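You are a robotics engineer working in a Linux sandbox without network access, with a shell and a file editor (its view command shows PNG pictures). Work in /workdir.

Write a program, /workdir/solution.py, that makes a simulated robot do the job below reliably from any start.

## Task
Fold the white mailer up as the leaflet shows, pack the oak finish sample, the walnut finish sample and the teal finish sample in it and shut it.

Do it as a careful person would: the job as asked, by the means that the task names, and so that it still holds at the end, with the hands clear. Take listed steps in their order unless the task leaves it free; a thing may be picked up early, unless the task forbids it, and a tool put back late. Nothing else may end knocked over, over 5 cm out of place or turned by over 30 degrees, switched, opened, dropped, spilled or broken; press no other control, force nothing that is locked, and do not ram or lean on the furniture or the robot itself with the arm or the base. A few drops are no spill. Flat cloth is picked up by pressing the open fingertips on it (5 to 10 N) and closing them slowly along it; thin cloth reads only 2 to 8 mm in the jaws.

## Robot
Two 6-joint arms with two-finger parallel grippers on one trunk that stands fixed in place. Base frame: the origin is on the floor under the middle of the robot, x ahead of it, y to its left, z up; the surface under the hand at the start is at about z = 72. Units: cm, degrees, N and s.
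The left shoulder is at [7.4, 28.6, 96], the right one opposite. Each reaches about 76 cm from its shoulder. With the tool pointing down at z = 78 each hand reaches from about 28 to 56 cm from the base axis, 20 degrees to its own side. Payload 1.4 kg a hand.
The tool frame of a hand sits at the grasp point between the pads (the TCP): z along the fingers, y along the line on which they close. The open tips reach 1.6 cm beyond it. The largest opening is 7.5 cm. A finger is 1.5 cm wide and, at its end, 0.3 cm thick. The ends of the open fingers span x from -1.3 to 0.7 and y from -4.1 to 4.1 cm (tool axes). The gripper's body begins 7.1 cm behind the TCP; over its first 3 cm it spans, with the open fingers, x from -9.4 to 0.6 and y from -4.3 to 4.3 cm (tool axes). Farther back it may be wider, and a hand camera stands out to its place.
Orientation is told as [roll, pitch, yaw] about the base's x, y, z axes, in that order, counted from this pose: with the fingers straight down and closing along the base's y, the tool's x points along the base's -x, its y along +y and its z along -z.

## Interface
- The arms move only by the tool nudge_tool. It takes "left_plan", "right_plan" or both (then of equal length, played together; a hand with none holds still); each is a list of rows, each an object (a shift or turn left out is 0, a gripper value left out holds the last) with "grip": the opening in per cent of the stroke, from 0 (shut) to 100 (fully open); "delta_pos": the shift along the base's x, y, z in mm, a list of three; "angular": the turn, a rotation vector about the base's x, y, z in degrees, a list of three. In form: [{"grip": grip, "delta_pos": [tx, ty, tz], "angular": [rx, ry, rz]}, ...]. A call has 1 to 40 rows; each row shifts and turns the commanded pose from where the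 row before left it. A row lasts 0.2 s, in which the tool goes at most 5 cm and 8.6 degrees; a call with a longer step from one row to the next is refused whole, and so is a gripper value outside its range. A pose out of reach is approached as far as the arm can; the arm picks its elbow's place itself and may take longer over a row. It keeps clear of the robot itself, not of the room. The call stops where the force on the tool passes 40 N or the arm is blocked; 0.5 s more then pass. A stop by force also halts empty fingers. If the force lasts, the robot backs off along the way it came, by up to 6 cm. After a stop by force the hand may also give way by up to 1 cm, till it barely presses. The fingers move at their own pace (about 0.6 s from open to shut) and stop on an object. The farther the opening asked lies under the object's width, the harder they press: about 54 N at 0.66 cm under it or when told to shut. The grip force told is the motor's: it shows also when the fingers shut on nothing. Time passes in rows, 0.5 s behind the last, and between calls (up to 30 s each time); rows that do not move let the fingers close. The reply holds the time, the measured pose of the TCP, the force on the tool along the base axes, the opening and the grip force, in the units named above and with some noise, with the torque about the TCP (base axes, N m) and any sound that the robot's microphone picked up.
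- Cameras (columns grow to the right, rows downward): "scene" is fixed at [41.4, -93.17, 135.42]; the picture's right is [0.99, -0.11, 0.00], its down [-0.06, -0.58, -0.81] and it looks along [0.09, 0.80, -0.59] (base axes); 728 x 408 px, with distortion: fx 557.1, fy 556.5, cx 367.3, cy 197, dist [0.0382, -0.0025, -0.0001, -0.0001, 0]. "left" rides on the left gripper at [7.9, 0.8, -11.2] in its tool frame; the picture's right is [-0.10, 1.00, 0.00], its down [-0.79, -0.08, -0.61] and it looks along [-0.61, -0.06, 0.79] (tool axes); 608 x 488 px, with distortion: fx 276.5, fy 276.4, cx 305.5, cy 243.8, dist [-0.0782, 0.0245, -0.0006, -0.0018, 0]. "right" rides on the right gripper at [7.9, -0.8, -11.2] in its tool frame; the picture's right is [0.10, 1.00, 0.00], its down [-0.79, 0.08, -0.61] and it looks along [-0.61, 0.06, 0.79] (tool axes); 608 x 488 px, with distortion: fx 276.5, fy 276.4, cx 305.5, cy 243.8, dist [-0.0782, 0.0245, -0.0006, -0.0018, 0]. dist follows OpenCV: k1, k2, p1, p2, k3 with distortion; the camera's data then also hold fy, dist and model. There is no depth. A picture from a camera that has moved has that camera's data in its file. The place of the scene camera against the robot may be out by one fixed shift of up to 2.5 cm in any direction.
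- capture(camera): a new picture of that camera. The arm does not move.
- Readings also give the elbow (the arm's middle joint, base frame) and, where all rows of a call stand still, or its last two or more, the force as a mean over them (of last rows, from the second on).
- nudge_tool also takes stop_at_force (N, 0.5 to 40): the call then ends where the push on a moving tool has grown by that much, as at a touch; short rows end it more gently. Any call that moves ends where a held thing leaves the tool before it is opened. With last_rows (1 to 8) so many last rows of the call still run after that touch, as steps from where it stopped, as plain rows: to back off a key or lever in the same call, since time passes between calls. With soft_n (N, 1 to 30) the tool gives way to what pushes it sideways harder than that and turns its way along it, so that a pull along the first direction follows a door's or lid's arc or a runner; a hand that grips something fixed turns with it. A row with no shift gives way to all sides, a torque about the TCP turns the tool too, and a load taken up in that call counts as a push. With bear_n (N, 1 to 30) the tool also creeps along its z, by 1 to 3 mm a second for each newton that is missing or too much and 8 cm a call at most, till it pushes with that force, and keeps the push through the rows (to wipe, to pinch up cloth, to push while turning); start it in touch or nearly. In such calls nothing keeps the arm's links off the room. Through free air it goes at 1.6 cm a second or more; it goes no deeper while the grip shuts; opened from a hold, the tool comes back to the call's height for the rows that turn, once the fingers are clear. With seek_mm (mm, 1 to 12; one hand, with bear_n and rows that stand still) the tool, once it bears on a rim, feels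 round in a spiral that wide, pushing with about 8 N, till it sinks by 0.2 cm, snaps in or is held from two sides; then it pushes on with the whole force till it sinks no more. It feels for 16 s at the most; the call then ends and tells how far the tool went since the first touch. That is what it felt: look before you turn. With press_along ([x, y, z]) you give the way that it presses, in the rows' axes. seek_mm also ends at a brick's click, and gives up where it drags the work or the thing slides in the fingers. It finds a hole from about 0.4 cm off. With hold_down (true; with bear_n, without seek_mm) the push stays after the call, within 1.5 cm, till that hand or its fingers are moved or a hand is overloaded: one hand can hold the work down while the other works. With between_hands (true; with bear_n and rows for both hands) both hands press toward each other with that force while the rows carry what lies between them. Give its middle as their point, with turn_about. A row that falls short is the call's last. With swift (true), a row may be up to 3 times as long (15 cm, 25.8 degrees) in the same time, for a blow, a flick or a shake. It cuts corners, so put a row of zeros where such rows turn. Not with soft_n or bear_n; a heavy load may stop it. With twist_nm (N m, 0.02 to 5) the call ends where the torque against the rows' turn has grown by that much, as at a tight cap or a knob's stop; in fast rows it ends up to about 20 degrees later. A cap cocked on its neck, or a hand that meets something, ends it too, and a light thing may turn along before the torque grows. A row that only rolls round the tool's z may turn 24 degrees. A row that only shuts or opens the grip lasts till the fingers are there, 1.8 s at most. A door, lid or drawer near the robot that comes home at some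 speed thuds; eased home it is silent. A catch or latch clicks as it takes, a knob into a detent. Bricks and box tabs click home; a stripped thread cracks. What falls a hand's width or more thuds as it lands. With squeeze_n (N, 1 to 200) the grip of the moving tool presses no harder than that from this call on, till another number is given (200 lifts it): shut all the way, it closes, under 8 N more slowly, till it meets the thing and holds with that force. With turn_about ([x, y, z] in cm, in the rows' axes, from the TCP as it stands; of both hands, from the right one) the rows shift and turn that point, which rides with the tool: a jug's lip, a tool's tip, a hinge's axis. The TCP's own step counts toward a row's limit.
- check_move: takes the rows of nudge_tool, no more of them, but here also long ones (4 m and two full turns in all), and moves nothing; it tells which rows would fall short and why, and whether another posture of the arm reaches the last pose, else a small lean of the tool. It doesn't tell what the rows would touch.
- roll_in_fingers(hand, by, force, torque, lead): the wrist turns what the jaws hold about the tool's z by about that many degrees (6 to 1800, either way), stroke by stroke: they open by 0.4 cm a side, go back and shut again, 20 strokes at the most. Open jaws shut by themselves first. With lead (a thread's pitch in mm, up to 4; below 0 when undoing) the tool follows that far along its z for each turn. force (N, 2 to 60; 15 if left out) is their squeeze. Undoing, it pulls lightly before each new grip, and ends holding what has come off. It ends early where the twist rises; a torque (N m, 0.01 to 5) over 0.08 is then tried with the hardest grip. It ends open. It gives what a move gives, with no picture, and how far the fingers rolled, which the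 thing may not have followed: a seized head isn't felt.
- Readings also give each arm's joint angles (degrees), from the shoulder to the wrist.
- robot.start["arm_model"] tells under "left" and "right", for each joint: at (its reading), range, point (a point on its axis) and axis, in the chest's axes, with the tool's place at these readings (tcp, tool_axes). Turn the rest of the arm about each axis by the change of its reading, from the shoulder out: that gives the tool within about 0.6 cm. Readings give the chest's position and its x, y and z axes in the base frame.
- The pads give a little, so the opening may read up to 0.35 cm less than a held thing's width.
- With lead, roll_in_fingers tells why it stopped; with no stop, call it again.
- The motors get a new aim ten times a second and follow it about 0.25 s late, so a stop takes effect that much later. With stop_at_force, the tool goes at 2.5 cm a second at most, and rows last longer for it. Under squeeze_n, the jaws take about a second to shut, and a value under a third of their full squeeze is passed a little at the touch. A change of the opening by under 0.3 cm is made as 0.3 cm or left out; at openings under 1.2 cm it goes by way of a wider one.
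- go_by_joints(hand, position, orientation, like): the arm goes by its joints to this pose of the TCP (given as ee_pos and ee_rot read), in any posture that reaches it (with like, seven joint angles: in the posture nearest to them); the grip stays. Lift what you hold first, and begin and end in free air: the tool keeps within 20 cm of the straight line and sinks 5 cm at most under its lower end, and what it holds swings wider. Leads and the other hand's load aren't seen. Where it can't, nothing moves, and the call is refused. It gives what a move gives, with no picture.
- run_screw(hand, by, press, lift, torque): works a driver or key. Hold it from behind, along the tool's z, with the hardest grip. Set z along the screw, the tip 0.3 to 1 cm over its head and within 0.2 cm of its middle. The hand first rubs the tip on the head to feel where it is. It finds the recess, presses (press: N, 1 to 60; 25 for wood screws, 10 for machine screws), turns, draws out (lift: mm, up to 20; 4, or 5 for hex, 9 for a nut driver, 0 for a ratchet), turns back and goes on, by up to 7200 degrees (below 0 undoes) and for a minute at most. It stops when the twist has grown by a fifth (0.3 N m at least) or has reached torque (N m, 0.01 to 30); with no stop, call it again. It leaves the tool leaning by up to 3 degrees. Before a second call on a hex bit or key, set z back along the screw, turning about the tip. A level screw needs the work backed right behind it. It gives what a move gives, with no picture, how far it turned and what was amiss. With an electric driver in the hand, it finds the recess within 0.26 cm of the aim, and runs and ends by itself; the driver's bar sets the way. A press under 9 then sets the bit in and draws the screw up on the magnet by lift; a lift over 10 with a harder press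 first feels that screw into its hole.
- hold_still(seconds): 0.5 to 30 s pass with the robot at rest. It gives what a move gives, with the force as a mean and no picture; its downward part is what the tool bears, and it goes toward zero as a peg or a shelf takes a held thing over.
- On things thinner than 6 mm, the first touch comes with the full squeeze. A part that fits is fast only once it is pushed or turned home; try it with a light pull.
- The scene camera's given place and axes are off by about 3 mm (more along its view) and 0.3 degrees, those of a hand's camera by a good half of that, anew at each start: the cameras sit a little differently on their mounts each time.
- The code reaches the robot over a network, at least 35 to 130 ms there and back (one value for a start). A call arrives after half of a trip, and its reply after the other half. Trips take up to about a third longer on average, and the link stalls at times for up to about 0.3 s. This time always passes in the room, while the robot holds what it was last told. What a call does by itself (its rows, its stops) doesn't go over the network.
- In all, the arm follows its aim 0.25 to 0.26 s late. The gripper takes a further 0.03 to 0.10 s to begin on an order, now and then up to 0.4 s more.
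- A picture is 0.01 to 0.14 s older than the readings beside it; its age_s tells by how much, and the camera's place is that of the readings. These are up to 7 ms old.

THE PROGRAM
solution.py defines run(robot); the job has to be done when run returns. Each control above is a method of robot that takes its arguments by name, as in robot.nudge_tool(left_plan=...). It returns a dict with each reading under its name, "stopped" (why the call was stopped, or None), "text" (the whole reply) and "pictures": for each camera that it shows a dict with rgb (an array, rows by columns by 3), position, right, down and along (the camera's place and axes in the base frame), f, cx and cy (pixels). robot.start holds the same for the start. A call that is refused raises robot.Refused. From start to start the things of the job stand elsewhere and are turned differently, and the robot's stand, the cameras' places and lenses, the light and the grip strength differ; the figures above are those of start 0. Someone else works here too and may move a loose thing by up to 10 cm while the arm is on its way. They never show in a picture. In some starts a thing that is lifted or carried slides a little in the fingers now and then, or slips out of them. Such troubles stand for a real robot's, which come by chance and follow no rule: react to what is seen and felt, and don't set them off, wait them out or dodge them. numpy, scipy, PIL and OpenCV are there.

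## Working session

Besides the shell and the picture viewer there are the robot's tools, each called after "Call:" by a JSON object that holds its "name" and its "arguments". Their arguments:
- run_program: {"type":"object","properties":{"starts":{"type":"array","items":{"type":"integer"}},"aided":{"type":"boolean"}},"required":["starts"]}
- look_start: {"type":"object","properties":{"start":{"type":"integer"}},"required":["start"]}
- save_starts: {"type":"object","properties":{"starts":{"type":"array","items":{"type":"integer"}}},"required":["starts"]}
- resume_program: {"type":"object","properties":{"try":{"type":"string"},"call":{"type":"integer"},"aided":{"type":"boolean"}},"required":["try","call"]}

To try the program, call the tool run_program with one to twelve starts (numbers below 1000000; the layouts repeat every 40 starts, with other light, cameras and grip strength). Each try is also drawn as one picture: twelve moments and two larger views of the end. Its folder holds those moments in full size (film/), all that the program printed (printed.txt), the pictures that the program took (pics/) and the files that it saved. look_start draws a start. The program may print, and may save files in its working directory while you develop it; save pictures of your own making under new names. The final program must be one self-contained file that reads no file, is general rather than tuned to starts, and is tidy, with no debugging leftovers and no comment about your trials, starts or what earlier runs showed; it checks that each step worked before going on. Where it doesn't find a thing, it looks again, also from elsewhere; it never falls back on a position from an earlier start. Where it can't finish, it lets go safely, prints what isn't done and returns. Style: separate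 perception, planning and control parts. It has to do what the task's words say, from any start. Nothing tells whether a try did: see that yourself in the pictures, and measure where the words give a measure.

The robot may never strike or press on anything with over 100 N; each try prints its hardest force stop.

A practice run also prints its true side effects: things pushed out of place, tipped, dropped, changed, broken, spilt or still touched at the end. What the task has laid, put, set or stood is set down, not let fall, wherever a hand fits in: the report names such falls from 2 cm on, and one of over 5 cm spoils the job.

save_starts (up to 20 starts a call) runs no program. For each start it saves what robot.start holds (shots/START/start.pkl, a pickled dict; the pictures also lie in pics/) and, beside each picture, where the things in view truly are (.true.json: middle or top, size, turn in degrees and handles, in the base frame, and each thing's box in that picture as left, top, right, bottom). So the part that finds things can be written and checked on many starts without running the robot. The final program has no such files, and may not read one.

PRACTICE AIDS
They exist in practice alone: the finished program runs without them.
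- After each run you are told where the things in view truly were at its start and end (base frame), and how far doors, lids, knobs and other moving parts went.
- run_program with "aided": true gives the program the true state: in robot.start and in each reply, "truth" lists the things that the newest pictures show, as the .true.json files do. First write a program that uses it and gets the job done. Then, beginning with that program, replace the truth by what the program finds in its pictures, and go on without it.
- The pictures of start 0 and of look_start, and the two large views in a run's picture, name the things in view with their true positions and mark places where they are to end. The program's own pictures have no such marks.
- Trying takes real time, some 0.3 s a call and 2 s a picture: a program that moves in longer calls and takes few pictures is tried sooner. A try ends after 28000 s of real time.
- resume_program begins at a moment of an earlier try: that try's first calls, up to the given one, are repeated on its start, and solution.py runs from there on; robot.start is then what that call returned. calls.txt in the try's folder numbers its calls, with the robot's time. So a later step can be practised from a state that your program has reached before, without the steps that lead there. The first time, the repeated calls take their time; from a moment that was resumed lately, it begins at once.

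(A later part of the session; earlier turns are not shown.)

View /workdir/tmp/sc0.png

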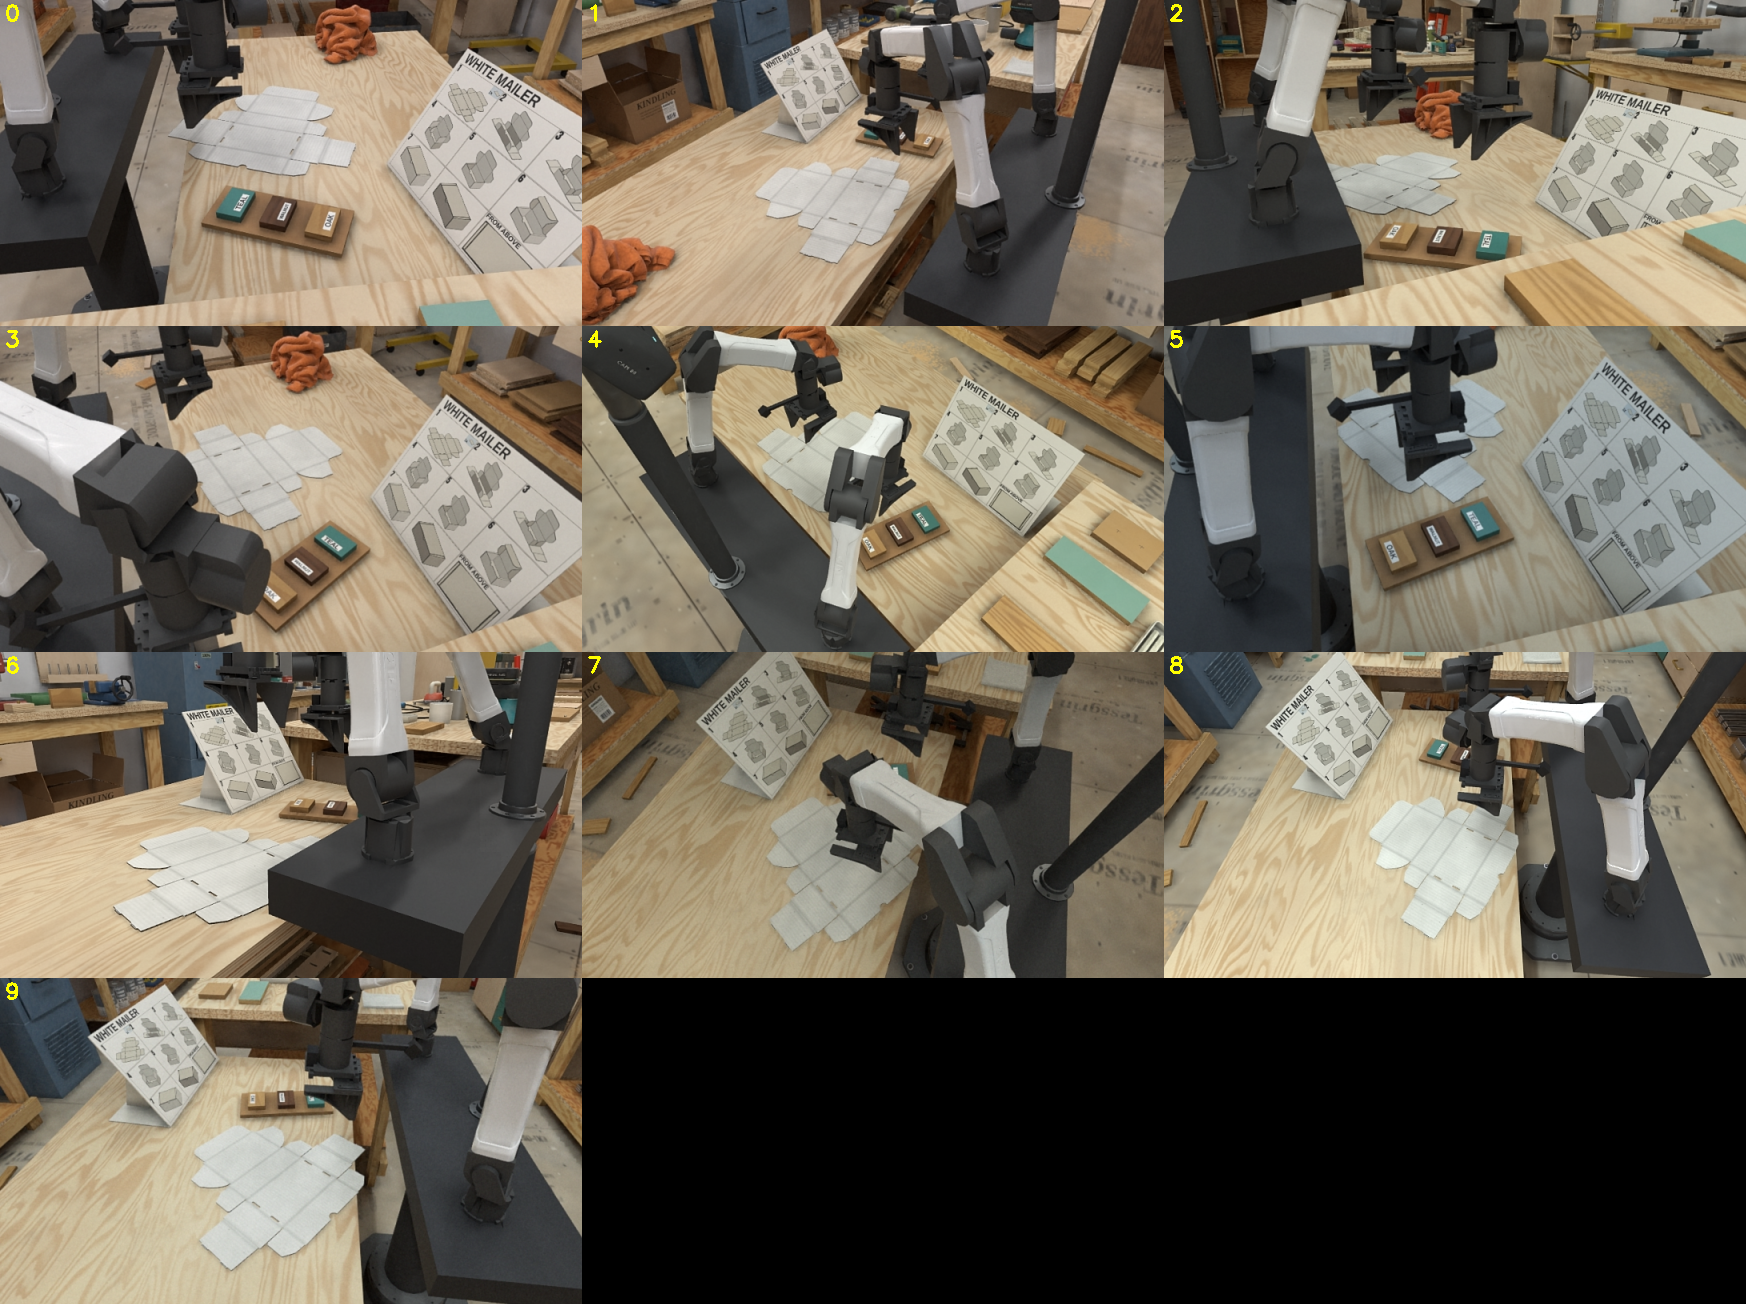

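```bash
cd /workdir; python3 -c "
import json,pickle
for s in range(40):
    T={}
    for c in ['scene','left','right']:
        for t in json.load(open(f'shots/{s}/pics/000_{c}.true.json'))['things']: T[t['name']]=t
    d=pickle.load(open(f'shots/{s}/start.pkl','rb'))
    m=T['white mailer']; b=T.get('sample board',{})
    print(s,m['centre'],m['size'][:2],m['yaw'],'| board',b.get('centre'),b.get('yaw'),'|',[(n[:3],T[n]['centre'][:2],T[n]['yaw']) for n in T if 'finish' in n], [n for n in T if 'mailer' not in n and 'sample' not in n], d['left_ee_pos'],d['right_ee_pos'],d['chest position'])
" 
python3 -c "
import json
T={}
for s in [1]:
    for c in ['scene','left','right']:
        for t in json.load(open(f'shots/{s}/pics/000_{c}.true.json'))['things']: T[t['name']]=t
for t in T.values(): print(t)
"
cd tmp; python3 -c "
import cv2
im=cv2.imread('../shots/5/pics/000_scene.png')[30:380,430:728]
cv2.imwrite('z.png',cv2.resize(im,None,fx=4,fy=4,interpolation=cv2.INTER_CUBIC))"
```

```text
0 [43.8, 0.4, 72.1] [19.6, 11.3] -23.0 | board [45.9, -29.3, 72.7] 66.0 | [('oak', [54.1, -32.9], 66.0), ('wal', [45.9, -29.3], 66.0), ('tea', [37.6, -25.7], 66.0)] [] [27.08, 3.88, 93.38] [31.55, -23.66, 95.49] [0.01, -0.02, 95.99]
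1 [46.6, 10.1, 72.1] [19.6, 11.3] -83.0 | board [50.8, -25.8, 72.7] -85.0 | [('oak', [41.8, -26.6], -85.0), ('wal', [50.8, -25.8], -85.0), ('tea', [59.8, -25.0], -85.0)] [] [32.11, 9.28, 96.0] [32.07, -22.96, 96.14] [-0.01, 0.01, 95.99]
2 [28.4, 10.1, 72.1] [19.6, 11.3] -57.0 | board [34.5, -27.4, 72.7] -124.0 | [('oak', [27.1, -22.4], -124.0), ('wal', [34.5, -27.4], -124.0), ('tea', [42.0, -32.4], -124.0)] [] [27.0, 3.73, 93.45] [37.39, -29.85, 93.31] [0.01, 0.0, 96.02]
3 [46.6, 13.2, 72.1] [19.6, 11.3] -79.0 | board None None | [('oak', [43.0, -28.7], -65.0), ('wal', [51.2, -24.9], -65.0), ('tea', [59.4, -21.2], -65.0)] ['white shop rag', 'lipping strip'] [31.26, 11.32, 96.2] [24.03, -48.56, 97.7] [-0.0, -0.02, 96.0]
4 [37.1, 21.6, 72.1] [19.6, 11.3] -81.0 | board [40.2, -15.3, 72.7] -104.0 | [('oak', [31.5, -13.1], -104.0), ('wal', [40.2, -15.3], -104.0), ('tea', [49.0, -17.5], -104.0)] [] [33.59, 20.68, 93.23] [31.93, -9.35, 93.53] [-0.01, -0.01, 96.0]
5 [37.1, 11.4, 72.1] [19.6, 11.3] -61.0 | board [39.1, -20.7, 72.7] -78.0 | [('oak', [30.3, -22.5], -78.0), ('wal', [39.1, -20.7], -78.0), ('tea', [48.0, -18.9], -78.0)] [] [32.15, 8.84, 93.3] [34.28, -19.55, 97.02] [-0.02, -0.0, 95.99]
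6 [37.0, 25.1, 72.1] [19.6, 11.3] -101.0 | board [40.5, -15.3, 72.7] 111.0 | [('oak', [49.0, -12.1], 111.0), ('wal', [40.5, -15.3], 111.0), ('tea', [32.1, -18.5], 111.0)] [] [32.52, 22.47, 101.35] [32.7, -6.79, 93.34] [0.01, -0.03, 96.0]
7 [41.3, 7.2, 72.1] [19.6, 11.3] -119.0 | board [47.3, -25.7, 72.7] 111.0 | [('oak', [55.7, -22.5], 111.0), ('wal', [47.3, -25.7], 111.0), ('tea', [38.9, -28.9], 111.0)] [] [32.31, 8.2, 93.31] [32.42, -22.47, 97.17] [-0.01, -0.01, 95.98]
8 [40.8, 13.3, 72.1] [19.6, 11.3] -117.0 | board [43.4, -26.3, 72.7] -108.0 | [('oak', [34.9, -23.5], -108.0), ('wal', [43.4, -26.3], -108.0), ('tea', [52.0, -29.1], -108.0)] [] [32.6, 7.77, 93.26] [34.82, -18.45, 93.22] [-0.01, -0.01, 96.02]
9 [40.6, 16.3, 72.1] [19.6, 11.3] -127.0 | board None None | [('oak', [54.9, -17.0], 99.0), ('wal', [46.0, -18.5], 99.0), ('tea', [37.1, -19.9], 99.0)] ['white shop rag', 'lipping strip'] [29.52, 15.38, 96.9] [25.71, -46.8, 97.65] [-0.02, -0.02, 96.0]
10 [38.2, 2.1, 72.1] [19.6, 11.3] -117.0 | board [44.9, -28.5, 72.7] -69.0 | [('oak', [36.5, -31.7], -69.0), ('wal', [44.9, -28.5], -69.0), ('tea', [53.3, -25.4], -69.0)] [] [32.99, 6.33, 93.34] [40.03, -35.47, 93.22] [-0.01, -0.01, 96.0]
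11 [28.0, 16.7, 72.1] [19.6, 11.3] -123.0 | board [31.9, -13.8, 72.7] 85.0 | [('oak', [40.8, -14.6], 85.0), ('wal', [31.9, -13.8], 85.0), ('tea', [22.9, -13.1], 85.0)] [] [28.69, 17.07, 100.6] [36.92, -13.43, 93.2] [-0.01, -0.01, 96.0]
12 [43.7, 15.6, 72.1] [19.6, 11.3] -92.0 | board [46.9, -16.5, 72.7] -83.0 | [('oak', [38.0, -17.5], -83.0), ('wal', [46.9, -16.5], -83.0), ('tea', [55.8, -15.5], -83.0)] [] [31.64, 10.46, 96.05] [30.3, -13.83, 99.56] [-0.02, -0.01, 96.01]
13 [39.5, 10.1, 72.1] [19.6, 11.3] -109.0 | board [42.2, -21.9, 72.7] -79.0 | [('oak', [33.3, -23.6], -79.0), ('wal', [42.2, -21.9], -79.0), ('tea', [51.0, -20.2], -79.0)] [] [32.73, 6.47, 93.32] [29.53, -15.54, 98.79] [0.01, -0.01, 95.98]
14 [3.3, 52.1, 72.1] [19.6, 11.3] -70.0 | board [41.9, 24.6, 72.7] -159.0 | [('oak', [38.6, 32.9], -159.0), ('wal', [41.9, 24.6], -159.0), ('tea', [45.2, 16.2], -159.0)] ['white shop rag', 'lipping strip'] [31.58, 34.05, 93.33] [27.05, 3.49, 95.36] [0.02, -0.01, 96.0]
15 [45.0, 8.2, 72.1] [19.6, 11.3] -75.0 | board [54.0, -26.0, 72.7] -80.0 | [('oak', [45.1, -27.5], -80.0), ('wal', [54.0, -26.0], -80.0), ('tea', [62.9, -24.5], -80.0)] [] [26.83, 5.58, 97.97] [35.94, -24.25, 93.26] [-0.01, 0.01, 96.0]
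16 [39.1, 12.3, 72.1] [19.6, 11.3] -73.0 | board [43.8, -22.2, 72.7] -74.0 | [('oak', [35.1, -24.7], -74.0), ('wal', [43.8, -22.2], -74.0), ('tea', [52.4, -19.7], -74.0)] [] [26.56, 6.2, 95.94] [35.26, -17.7, 93.34] [-0.0, -0.0, 96.02]
17 [29.3, 15.9, 72.1] [19.6, 11.3] -51.0 | board [37.6, -14.4, 72.7] -73.0 | [('oak', [29.0, -17.0], -73.0), ('wal', [37.6, -14.4], -73.0), ('tea', [46.2, -11.8], -73.0)] [] [30.49, 13.74, 97.47] [30.54, -13.6, 97.03] [-0.01, 0.0, 95.99]
18 [36.2, 19.4, 72.1] [19.6, 11.3] -77.0 | board [44.9, -11.0, 72.7] -89.0 | [('oak', [35.9, -11.1], -89.0), ('wal', [44.9, -11.0], -89.0), ('tea', [53.9, -10.9], -89.0)] [] [33.98, 20.27, 93.26] [36.83, -14.0, 93.2] [-0.0, -0.0, 96.0]
19 [41.2, 15.0, 72.1] [19.6, 11.3] -104.0 | board None None | [('oak', [38.9, -21.5], -93.0), ('wal', [47.9, -21.9], -93.0), ('tea', [56.9, -22.3], -93.0)] ['white shop rag', 'lipping strip'] [31.15, 11.37, 97.74] [31.05, -54.67, 93.35] [0.01, 0.0, 95.99]
20 [48.8, 29.8, 72.1] [19.6, 11.3] -79.0 | board None None | [('oak', [59.1, -22.1], 33.0), ('wal', [54.2, -14.5], 33.0), ('tea', [49.3, -7.0], 33.0)] ['lipping strip', 'white shop rag', 'painted trim'] [33.96, 20.23, 97.47] [35.94, -48.44, 92.84] [-0.0, -0.0, 96.0]
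21 [40.7, 5.3, 72.1] [19.6, 11.3] -67.0 | board [45.8, -25.0, 72.7] -94.0 | [('oak', [36.9, -24.5], -94.0), ('wal', [45.8, -25.0], -94.0), ('tea', [54.8, -25.6], -94.0)] [] [27.0, 2.94, 96.09] [32.02, -23.08, 96.23] [0.01, 0.01, 95.99]
22 [32.0, 4.9, 72.1] [19.6, 11.3] -98.0 | board [44.4, -31.0, 72.7] -105.0 | [('oak', [35.8, -28.6], -105.0), ('wal', [44.4, -31.0], -105.0), ('tea', [53.1, -33.4], -105.0)] [] [27.27, 1.94, 93.34] [32.9, -28.5, 96.05] [-0.0, 0.0, 95.98]
23 [42.4, 12.7, 72.1] [19.6, 11.3] -109.0 | board None None | [('oak', [57.0, -31.4], 61.0), ('wal', [49.1, -27.1], 61.0), ('tea', [41.2, -22.8], 61.0)] ['white shop rag', 'lipping strip'] [31.76, 10.06, 93.28] [23.55, -49.49, 98.43] [0.01, -0.0, 96.01]
24 [36.7, 14.6, 72.1] [19.6, 11.3] -60.0 | board [39.5, -19.1, 72.7] -98.0 | [('oak', [30.6, -17.8], -98.0), ('wal', [39.5, -19.1], -98.0), ('tea', [48.4, -20.3], -98.0)] [] [30.87, 12.71, 96.93] [30.11, -14.34, 96.74] [-0.01, -0.01, 96.0]
25 [37.8, 5.6, 72.1] [19.6, 11.3] -103.0 | board None None | [('oak', [39.2, -34.4], -70.0), ('wal', [47.7, -31.3], -70.0), ('tea', [56.1, -28.2], -70.0)] [] [27.24, 2.2, 93.33] [29.86, -25.74, 102.78] [0.01, 0.01, 96.01]
26 [52.4, 28.7, 72.1] [19.6, 11.3] -19.0 | board [49.2, -10.7, 72.7] 21.0 | [('oak', [52.5, -19.1], 21.0), ('wal', [49.2, -10.7], 21.0), ('tea', [46.0, -2.3], 21.0)] ['white shop rag', 'lipping strip'] [29.04, 16.56, 98.49] [28.7, -42.56, 96.34] [0.01, 0.0, 96.02]
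27 [32.4, 12.9, 72.1] [19.6, 11.3] -53.0 | board [34.2, -22.2, 72.7] -56.0 | [('oak', [26.7, -27.2], -56.0), ('wal', [34.2, -22.2], -56.0), ('tea', [41.7, -17.2], -56.0)] [] [32.71, 7.16, 93.22] [29.15, -16.36, 99.02] [0.01, 0.0, 95.99]
28 [35.7, 16.0, 72.1] [19.6, 11.3] -92.0 | board [40.4, -17.9, 72.7] -98.0 | [('oak', [31.5, -16.7], -98.0), ('wal', [40.4, -17.9], -98.0), ('tea', [49.3, -19.1], -98.0)] [] [36.46, 14.91, 93.31] [31.4, -11.41, 95.71] [-0.0, 0.0, 96.01]
29 [45.4, 24.8, 72.1] [19.6, 11.3] -132.0 | board None None | [('oak', [62.2, -19.6], 75.0), ('wal', [53.5, -17.2], 75.0), ('tea', [44.9, -14.8], 75.0)] ['lipping strip', 'white shop rag'] [34.49, 19.32, 97.22] [34.55, -50.51, 93.21] [0.0, -0.01, 96.01]
30 [47.2, 10.6, 72.1] [19.6, 11.3] -59.0 | board None None | [('oak', [38.4, -21.4], -92.0), ('wal', [47.4, -21.8], -92.0), ('tea', [56.4, -22.2], -92.0)] ['white shop rag', 'lipping strip'] [31.68, 10.43, 93.27] [24.2, -48.79, 95.95] [0.02, -0.0, 95.99]
31 [34.5, 16.9, 72.1] [19.6, 11.3] -87.0 | board None None | [('oak', [33.1, -20.4], -76.0), ('wal', [41.8, -18.3], -76.0), ('tea', [50.6, -16.1], -76.0)] ['lipping strip', 'white shop rag'] [25.62, 9.41, 100.8] [25.99, -46.83, 98.01] [0.01, 0.01, 95.99]
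32 [31.3, 19.0, 72.1] [19.6, 11.3] -68.0 | board None None | [('oak', [27.8, -14.2], -83.0), ('wal', [36.7, -13.1], -83.0), ('tea', [45.6, -12.1], -83.0)] ['lipping strip'] [33.66, 20.68, 95.83] [27.4, -44.44, 93.11] [-0.0, 0.0, 96.0]
33 [37.1, 26.6, 72.1] [19.6, 11.3] -88.0 | board None None | [('oak', [51.9, -16.7], 85.0), ('wal', [42.9, -15.9], 85.0), ('tea', [34.0, -15.2], 85.0)] ['lipping strip', 'painted trim'] [29.24, 16.04, 101.94] [28.19, -43.65, 95.34] [-0.02, 0.01, 96.01]
34 [43.2, 14.1, 72.2] [19.6, 11.3] -99.0 | board None None | [('oak', [62.2, -16.1], 89.0), ('wal', [53.2, -15.9], 89.0), ('tea', [44.2, -15.7], 89.0)] ['white shop rag', 'lipping strip'] [31.54, 10.79, 93.28] [25.96, -46.82, 98.62] [0.01, 0.01, 96.01]
35 [41.7, 18.6, 72.1] [19.6, 11.3] -120.0 | board None None | [('oak', [35.0, -12.7], -87.0), ('wal', [44.0, -12.2], -87.0), ('tea', [52.9, -11.7], -87.0)] ['white shop rag', 'lipping strip'] [36.97, 23.93, 93.27] [27.31, -44.99, 97.14] [0.01, 0.0, 96.0]
36 [41.2, 7.9, 72.1] [19.6, 11.3] -76.0 | board None None | [('oak', [62.5, -22.9], 111.0), ('wal', [54.1, -26.1], 111.0), ('tea', [45.7, -29.3], 111.0)] ['white shop rag', 'lipping strip'] [26.32, 7.11, 99.49] [22.66, -49.57, 98.12] [-0.01, 0.01, 95.99]
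37 [30.8, 7.1, 72.1] [19.6, 11.3] -90.0 | board [41.1, -28.9, 72.7] -86.0 | [('oak', [32.1, -29.6], -86.0), ('wal', [41.1, -28.9], -86.0), ('tea', [50.1, -28.2], -86.0)] [] [27.31, 2.38, 93.27] [31.6, -23.7, 99.57] [0.0, 0.01, 95.99]
38 [45.9, 23.3, 72.1] [19.6, 11.3] -110.0 | board [50.1, -14.9, 72.7] -27.0 | [('oak', [46.1, -23.0], -27.0), ('wal', [50.1, -14.9], -27.0), ('tea', [54.1, -6.9], -27.0)] [] [36.41, 15.12, 93.31] [36.91, -13.72, 93.29] [-0.0, 0.0, 95.99]
39 [31.6, 15.9, 72.1] [19.6, 11.3] -113.0 | board None None | [('oak', [34.3, -17.9], -109.0), ('wal', [42.8, -20.9], -109.0), ('tea', [51.2, -23.9], -109.0)] ['lipping strip', 'white shop rag'] [30.34, 13.94, 99.2] [25.09, -47.64, 100.15] [-0.01, -0.0, 96.0]
{'name': 'white mailer', 'centre': [46.6, 10.1, 72.1], 'size': [19.6, 11.3, 0.3], 'yaw': -83.0, 'tilt': 0, 'foot_top_z': [72.0, 72.3], 'box': [440, 192, 586, 262]}
{'name': 'oak finish sample', 'centre': [41.8, -26.6, 74.2], 'size': [8.0, 5.2, 1.6], 'yaw': -85.0, 'tilt': 0, 'foot_top_z': [73.4, 75.0], 'box': [242, 176, 306, 218]}
{'name': 'white mailer inside', 'top': [47.0, 10.1, 72.3], 'size': [15.2, 8.6], 'yaw': -83.0}
{'name': 'walnut finish sample', 'centre': [50.8, -25.8, 74.2], 'size': [8.0, 5.2, 1.6], 'yaw': -85.0, 'tilt': 0, 'foot_top_z': [73.4, 75.0], 'box': [253, 233, 309, 266]}
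{'name': 'teal finish sample', 'centre': [59.8, -25.0, 74.2], 'size': [8.0, 5.2, 1.6], 'yaw': -85.0, 'tilt': 0, 'foot_top_z': [73.4, 75.0], 'box': [261, 277, 311, 304]}
{'name': 'white mailer front wall', 'centre': [37.8, 8.9, 72.1], 'moves': 'turns', 'axis': [-0.13, 0.99, 0.0], 'pivot': [41.0, 9.3, 72.1], 'now': 0.0, 'shut_open': [90.0, 0.0], 'box': [457, 148, 610, 204]}
{'name': 'white mailer left front ear', 'centre': [36.4, 20.9, 72.1], 'handles': [[36.5, 22.8, 72.1]], 'moves': 'turns', 'axis': [0.99, 0.13, 0.0], 'pivot': [36.5, 18.3, 72.1], 'now': -0.0, 'shut_open': [90.0, 0.0], 'box': [585, 152, 613, 193]}
{'name': 'white mailer right front ear', 'centre': [39.4, -3.0, 72.1], 'handles': [[40.0, -4.8, 72.1]], 'moves': 'turns', 'axis': [-0.99, -0.13, 0.0], 'pivot': [38.9, -0.5, 72.1], 'now': -0.0, 'shut_open': [90.0, 0.0], 'box': [423, 160, 470, 203]}
{'name': 'white mailer left outer wall', 'centre': [44.9, 23.0, 72.1], 'moves': 'turns', 'axis': [0.99, 0.13, 0.0], 'pivot': [45.4, 19.8, 72.1], 'now': -0.0, 'shut_open': [90.0, 0.0], 'box': [552, 191, 613, 255]}
{'name': 'sample board', 'centre': [50.8, -25.8, 72.7], 'size': [12.0, 28.0, 1.4], 'yaw': -85.0, 'tilt': 0, 'foot_top_z': [72.0, 73.4], 'box': [226, 154, 322, 307]}
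{'name': 'white mailer left wall top', 'centre': [44.5, 26.6, 72.1], 'moves': 'turns', 'axis': [0.99, 0.13, 0.0], 'pivot': [44.5, 26.3, 72.1], 'now': 0.0, 'shut_open': [90.0, 0.0], 'box': [590, 218, 613, 251]}
{'name': 'white mailer right outer wall', 'centre': [48.2, -2.9, 72.1], 'moves': 'turns', 'axis': [-0.99, -0.13, 0.0], 'pivot': [47.8, 0.3, 72.1], 'now': -0.0, 'shut_open': [90.0, 0.0], 'box': [406, 201, 457, 263]}
{'name': 'white mailer right inner wall', 'centre': [49.1, -10.0, 72.1], 'handles': [[49.4, -12.4, 72.1]], 'moves': 'turns', 'axis': [-0.99, -0.13, 0.0], 'pivot': [48.7, -6.8, 72.1], 'now': 0.0, 'shut_open': [90.0, 0.0], 'box': [360, 206, 408, 264]}
{'name': 'white mailer left inner wall', 'centre': [44.0, 30.1, 72.1], 'handles': [[43.7, 32.5, 72.1]], 'moves': 'turns', 'axis': [0.99, 0.13, 0.0], 'pivot': [44.4, 26.9, 72.1], 'now': 0.0, 'shut_open': [90.0, 0.0], 'box': [593, 224, 613, 251]}
{'name': 'white mailer back wall', 'centre': [55.4, 11.2, 72.1], 'moves': 'turns', 'axis': [0.13, -0.99, 0.0], 'pivot': [52.2, 10.8, 72.1], 'now': -0.0, 'shut_open': [90.0, 0.0], 'box': [439, 254, 550, 287]}
{'name': 'white mailer right wall top', 'centre': [48.7, -6.5, 72.1], 'moves': 'turns', 'axis': [-0.99, -0.13, 0.0], 'pivot': [48.6, -6.1, 72.1], 'now': 0.0, 'shut_open': [90.0, 0.0], 'box': [402, 206, 412, 245]}
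```

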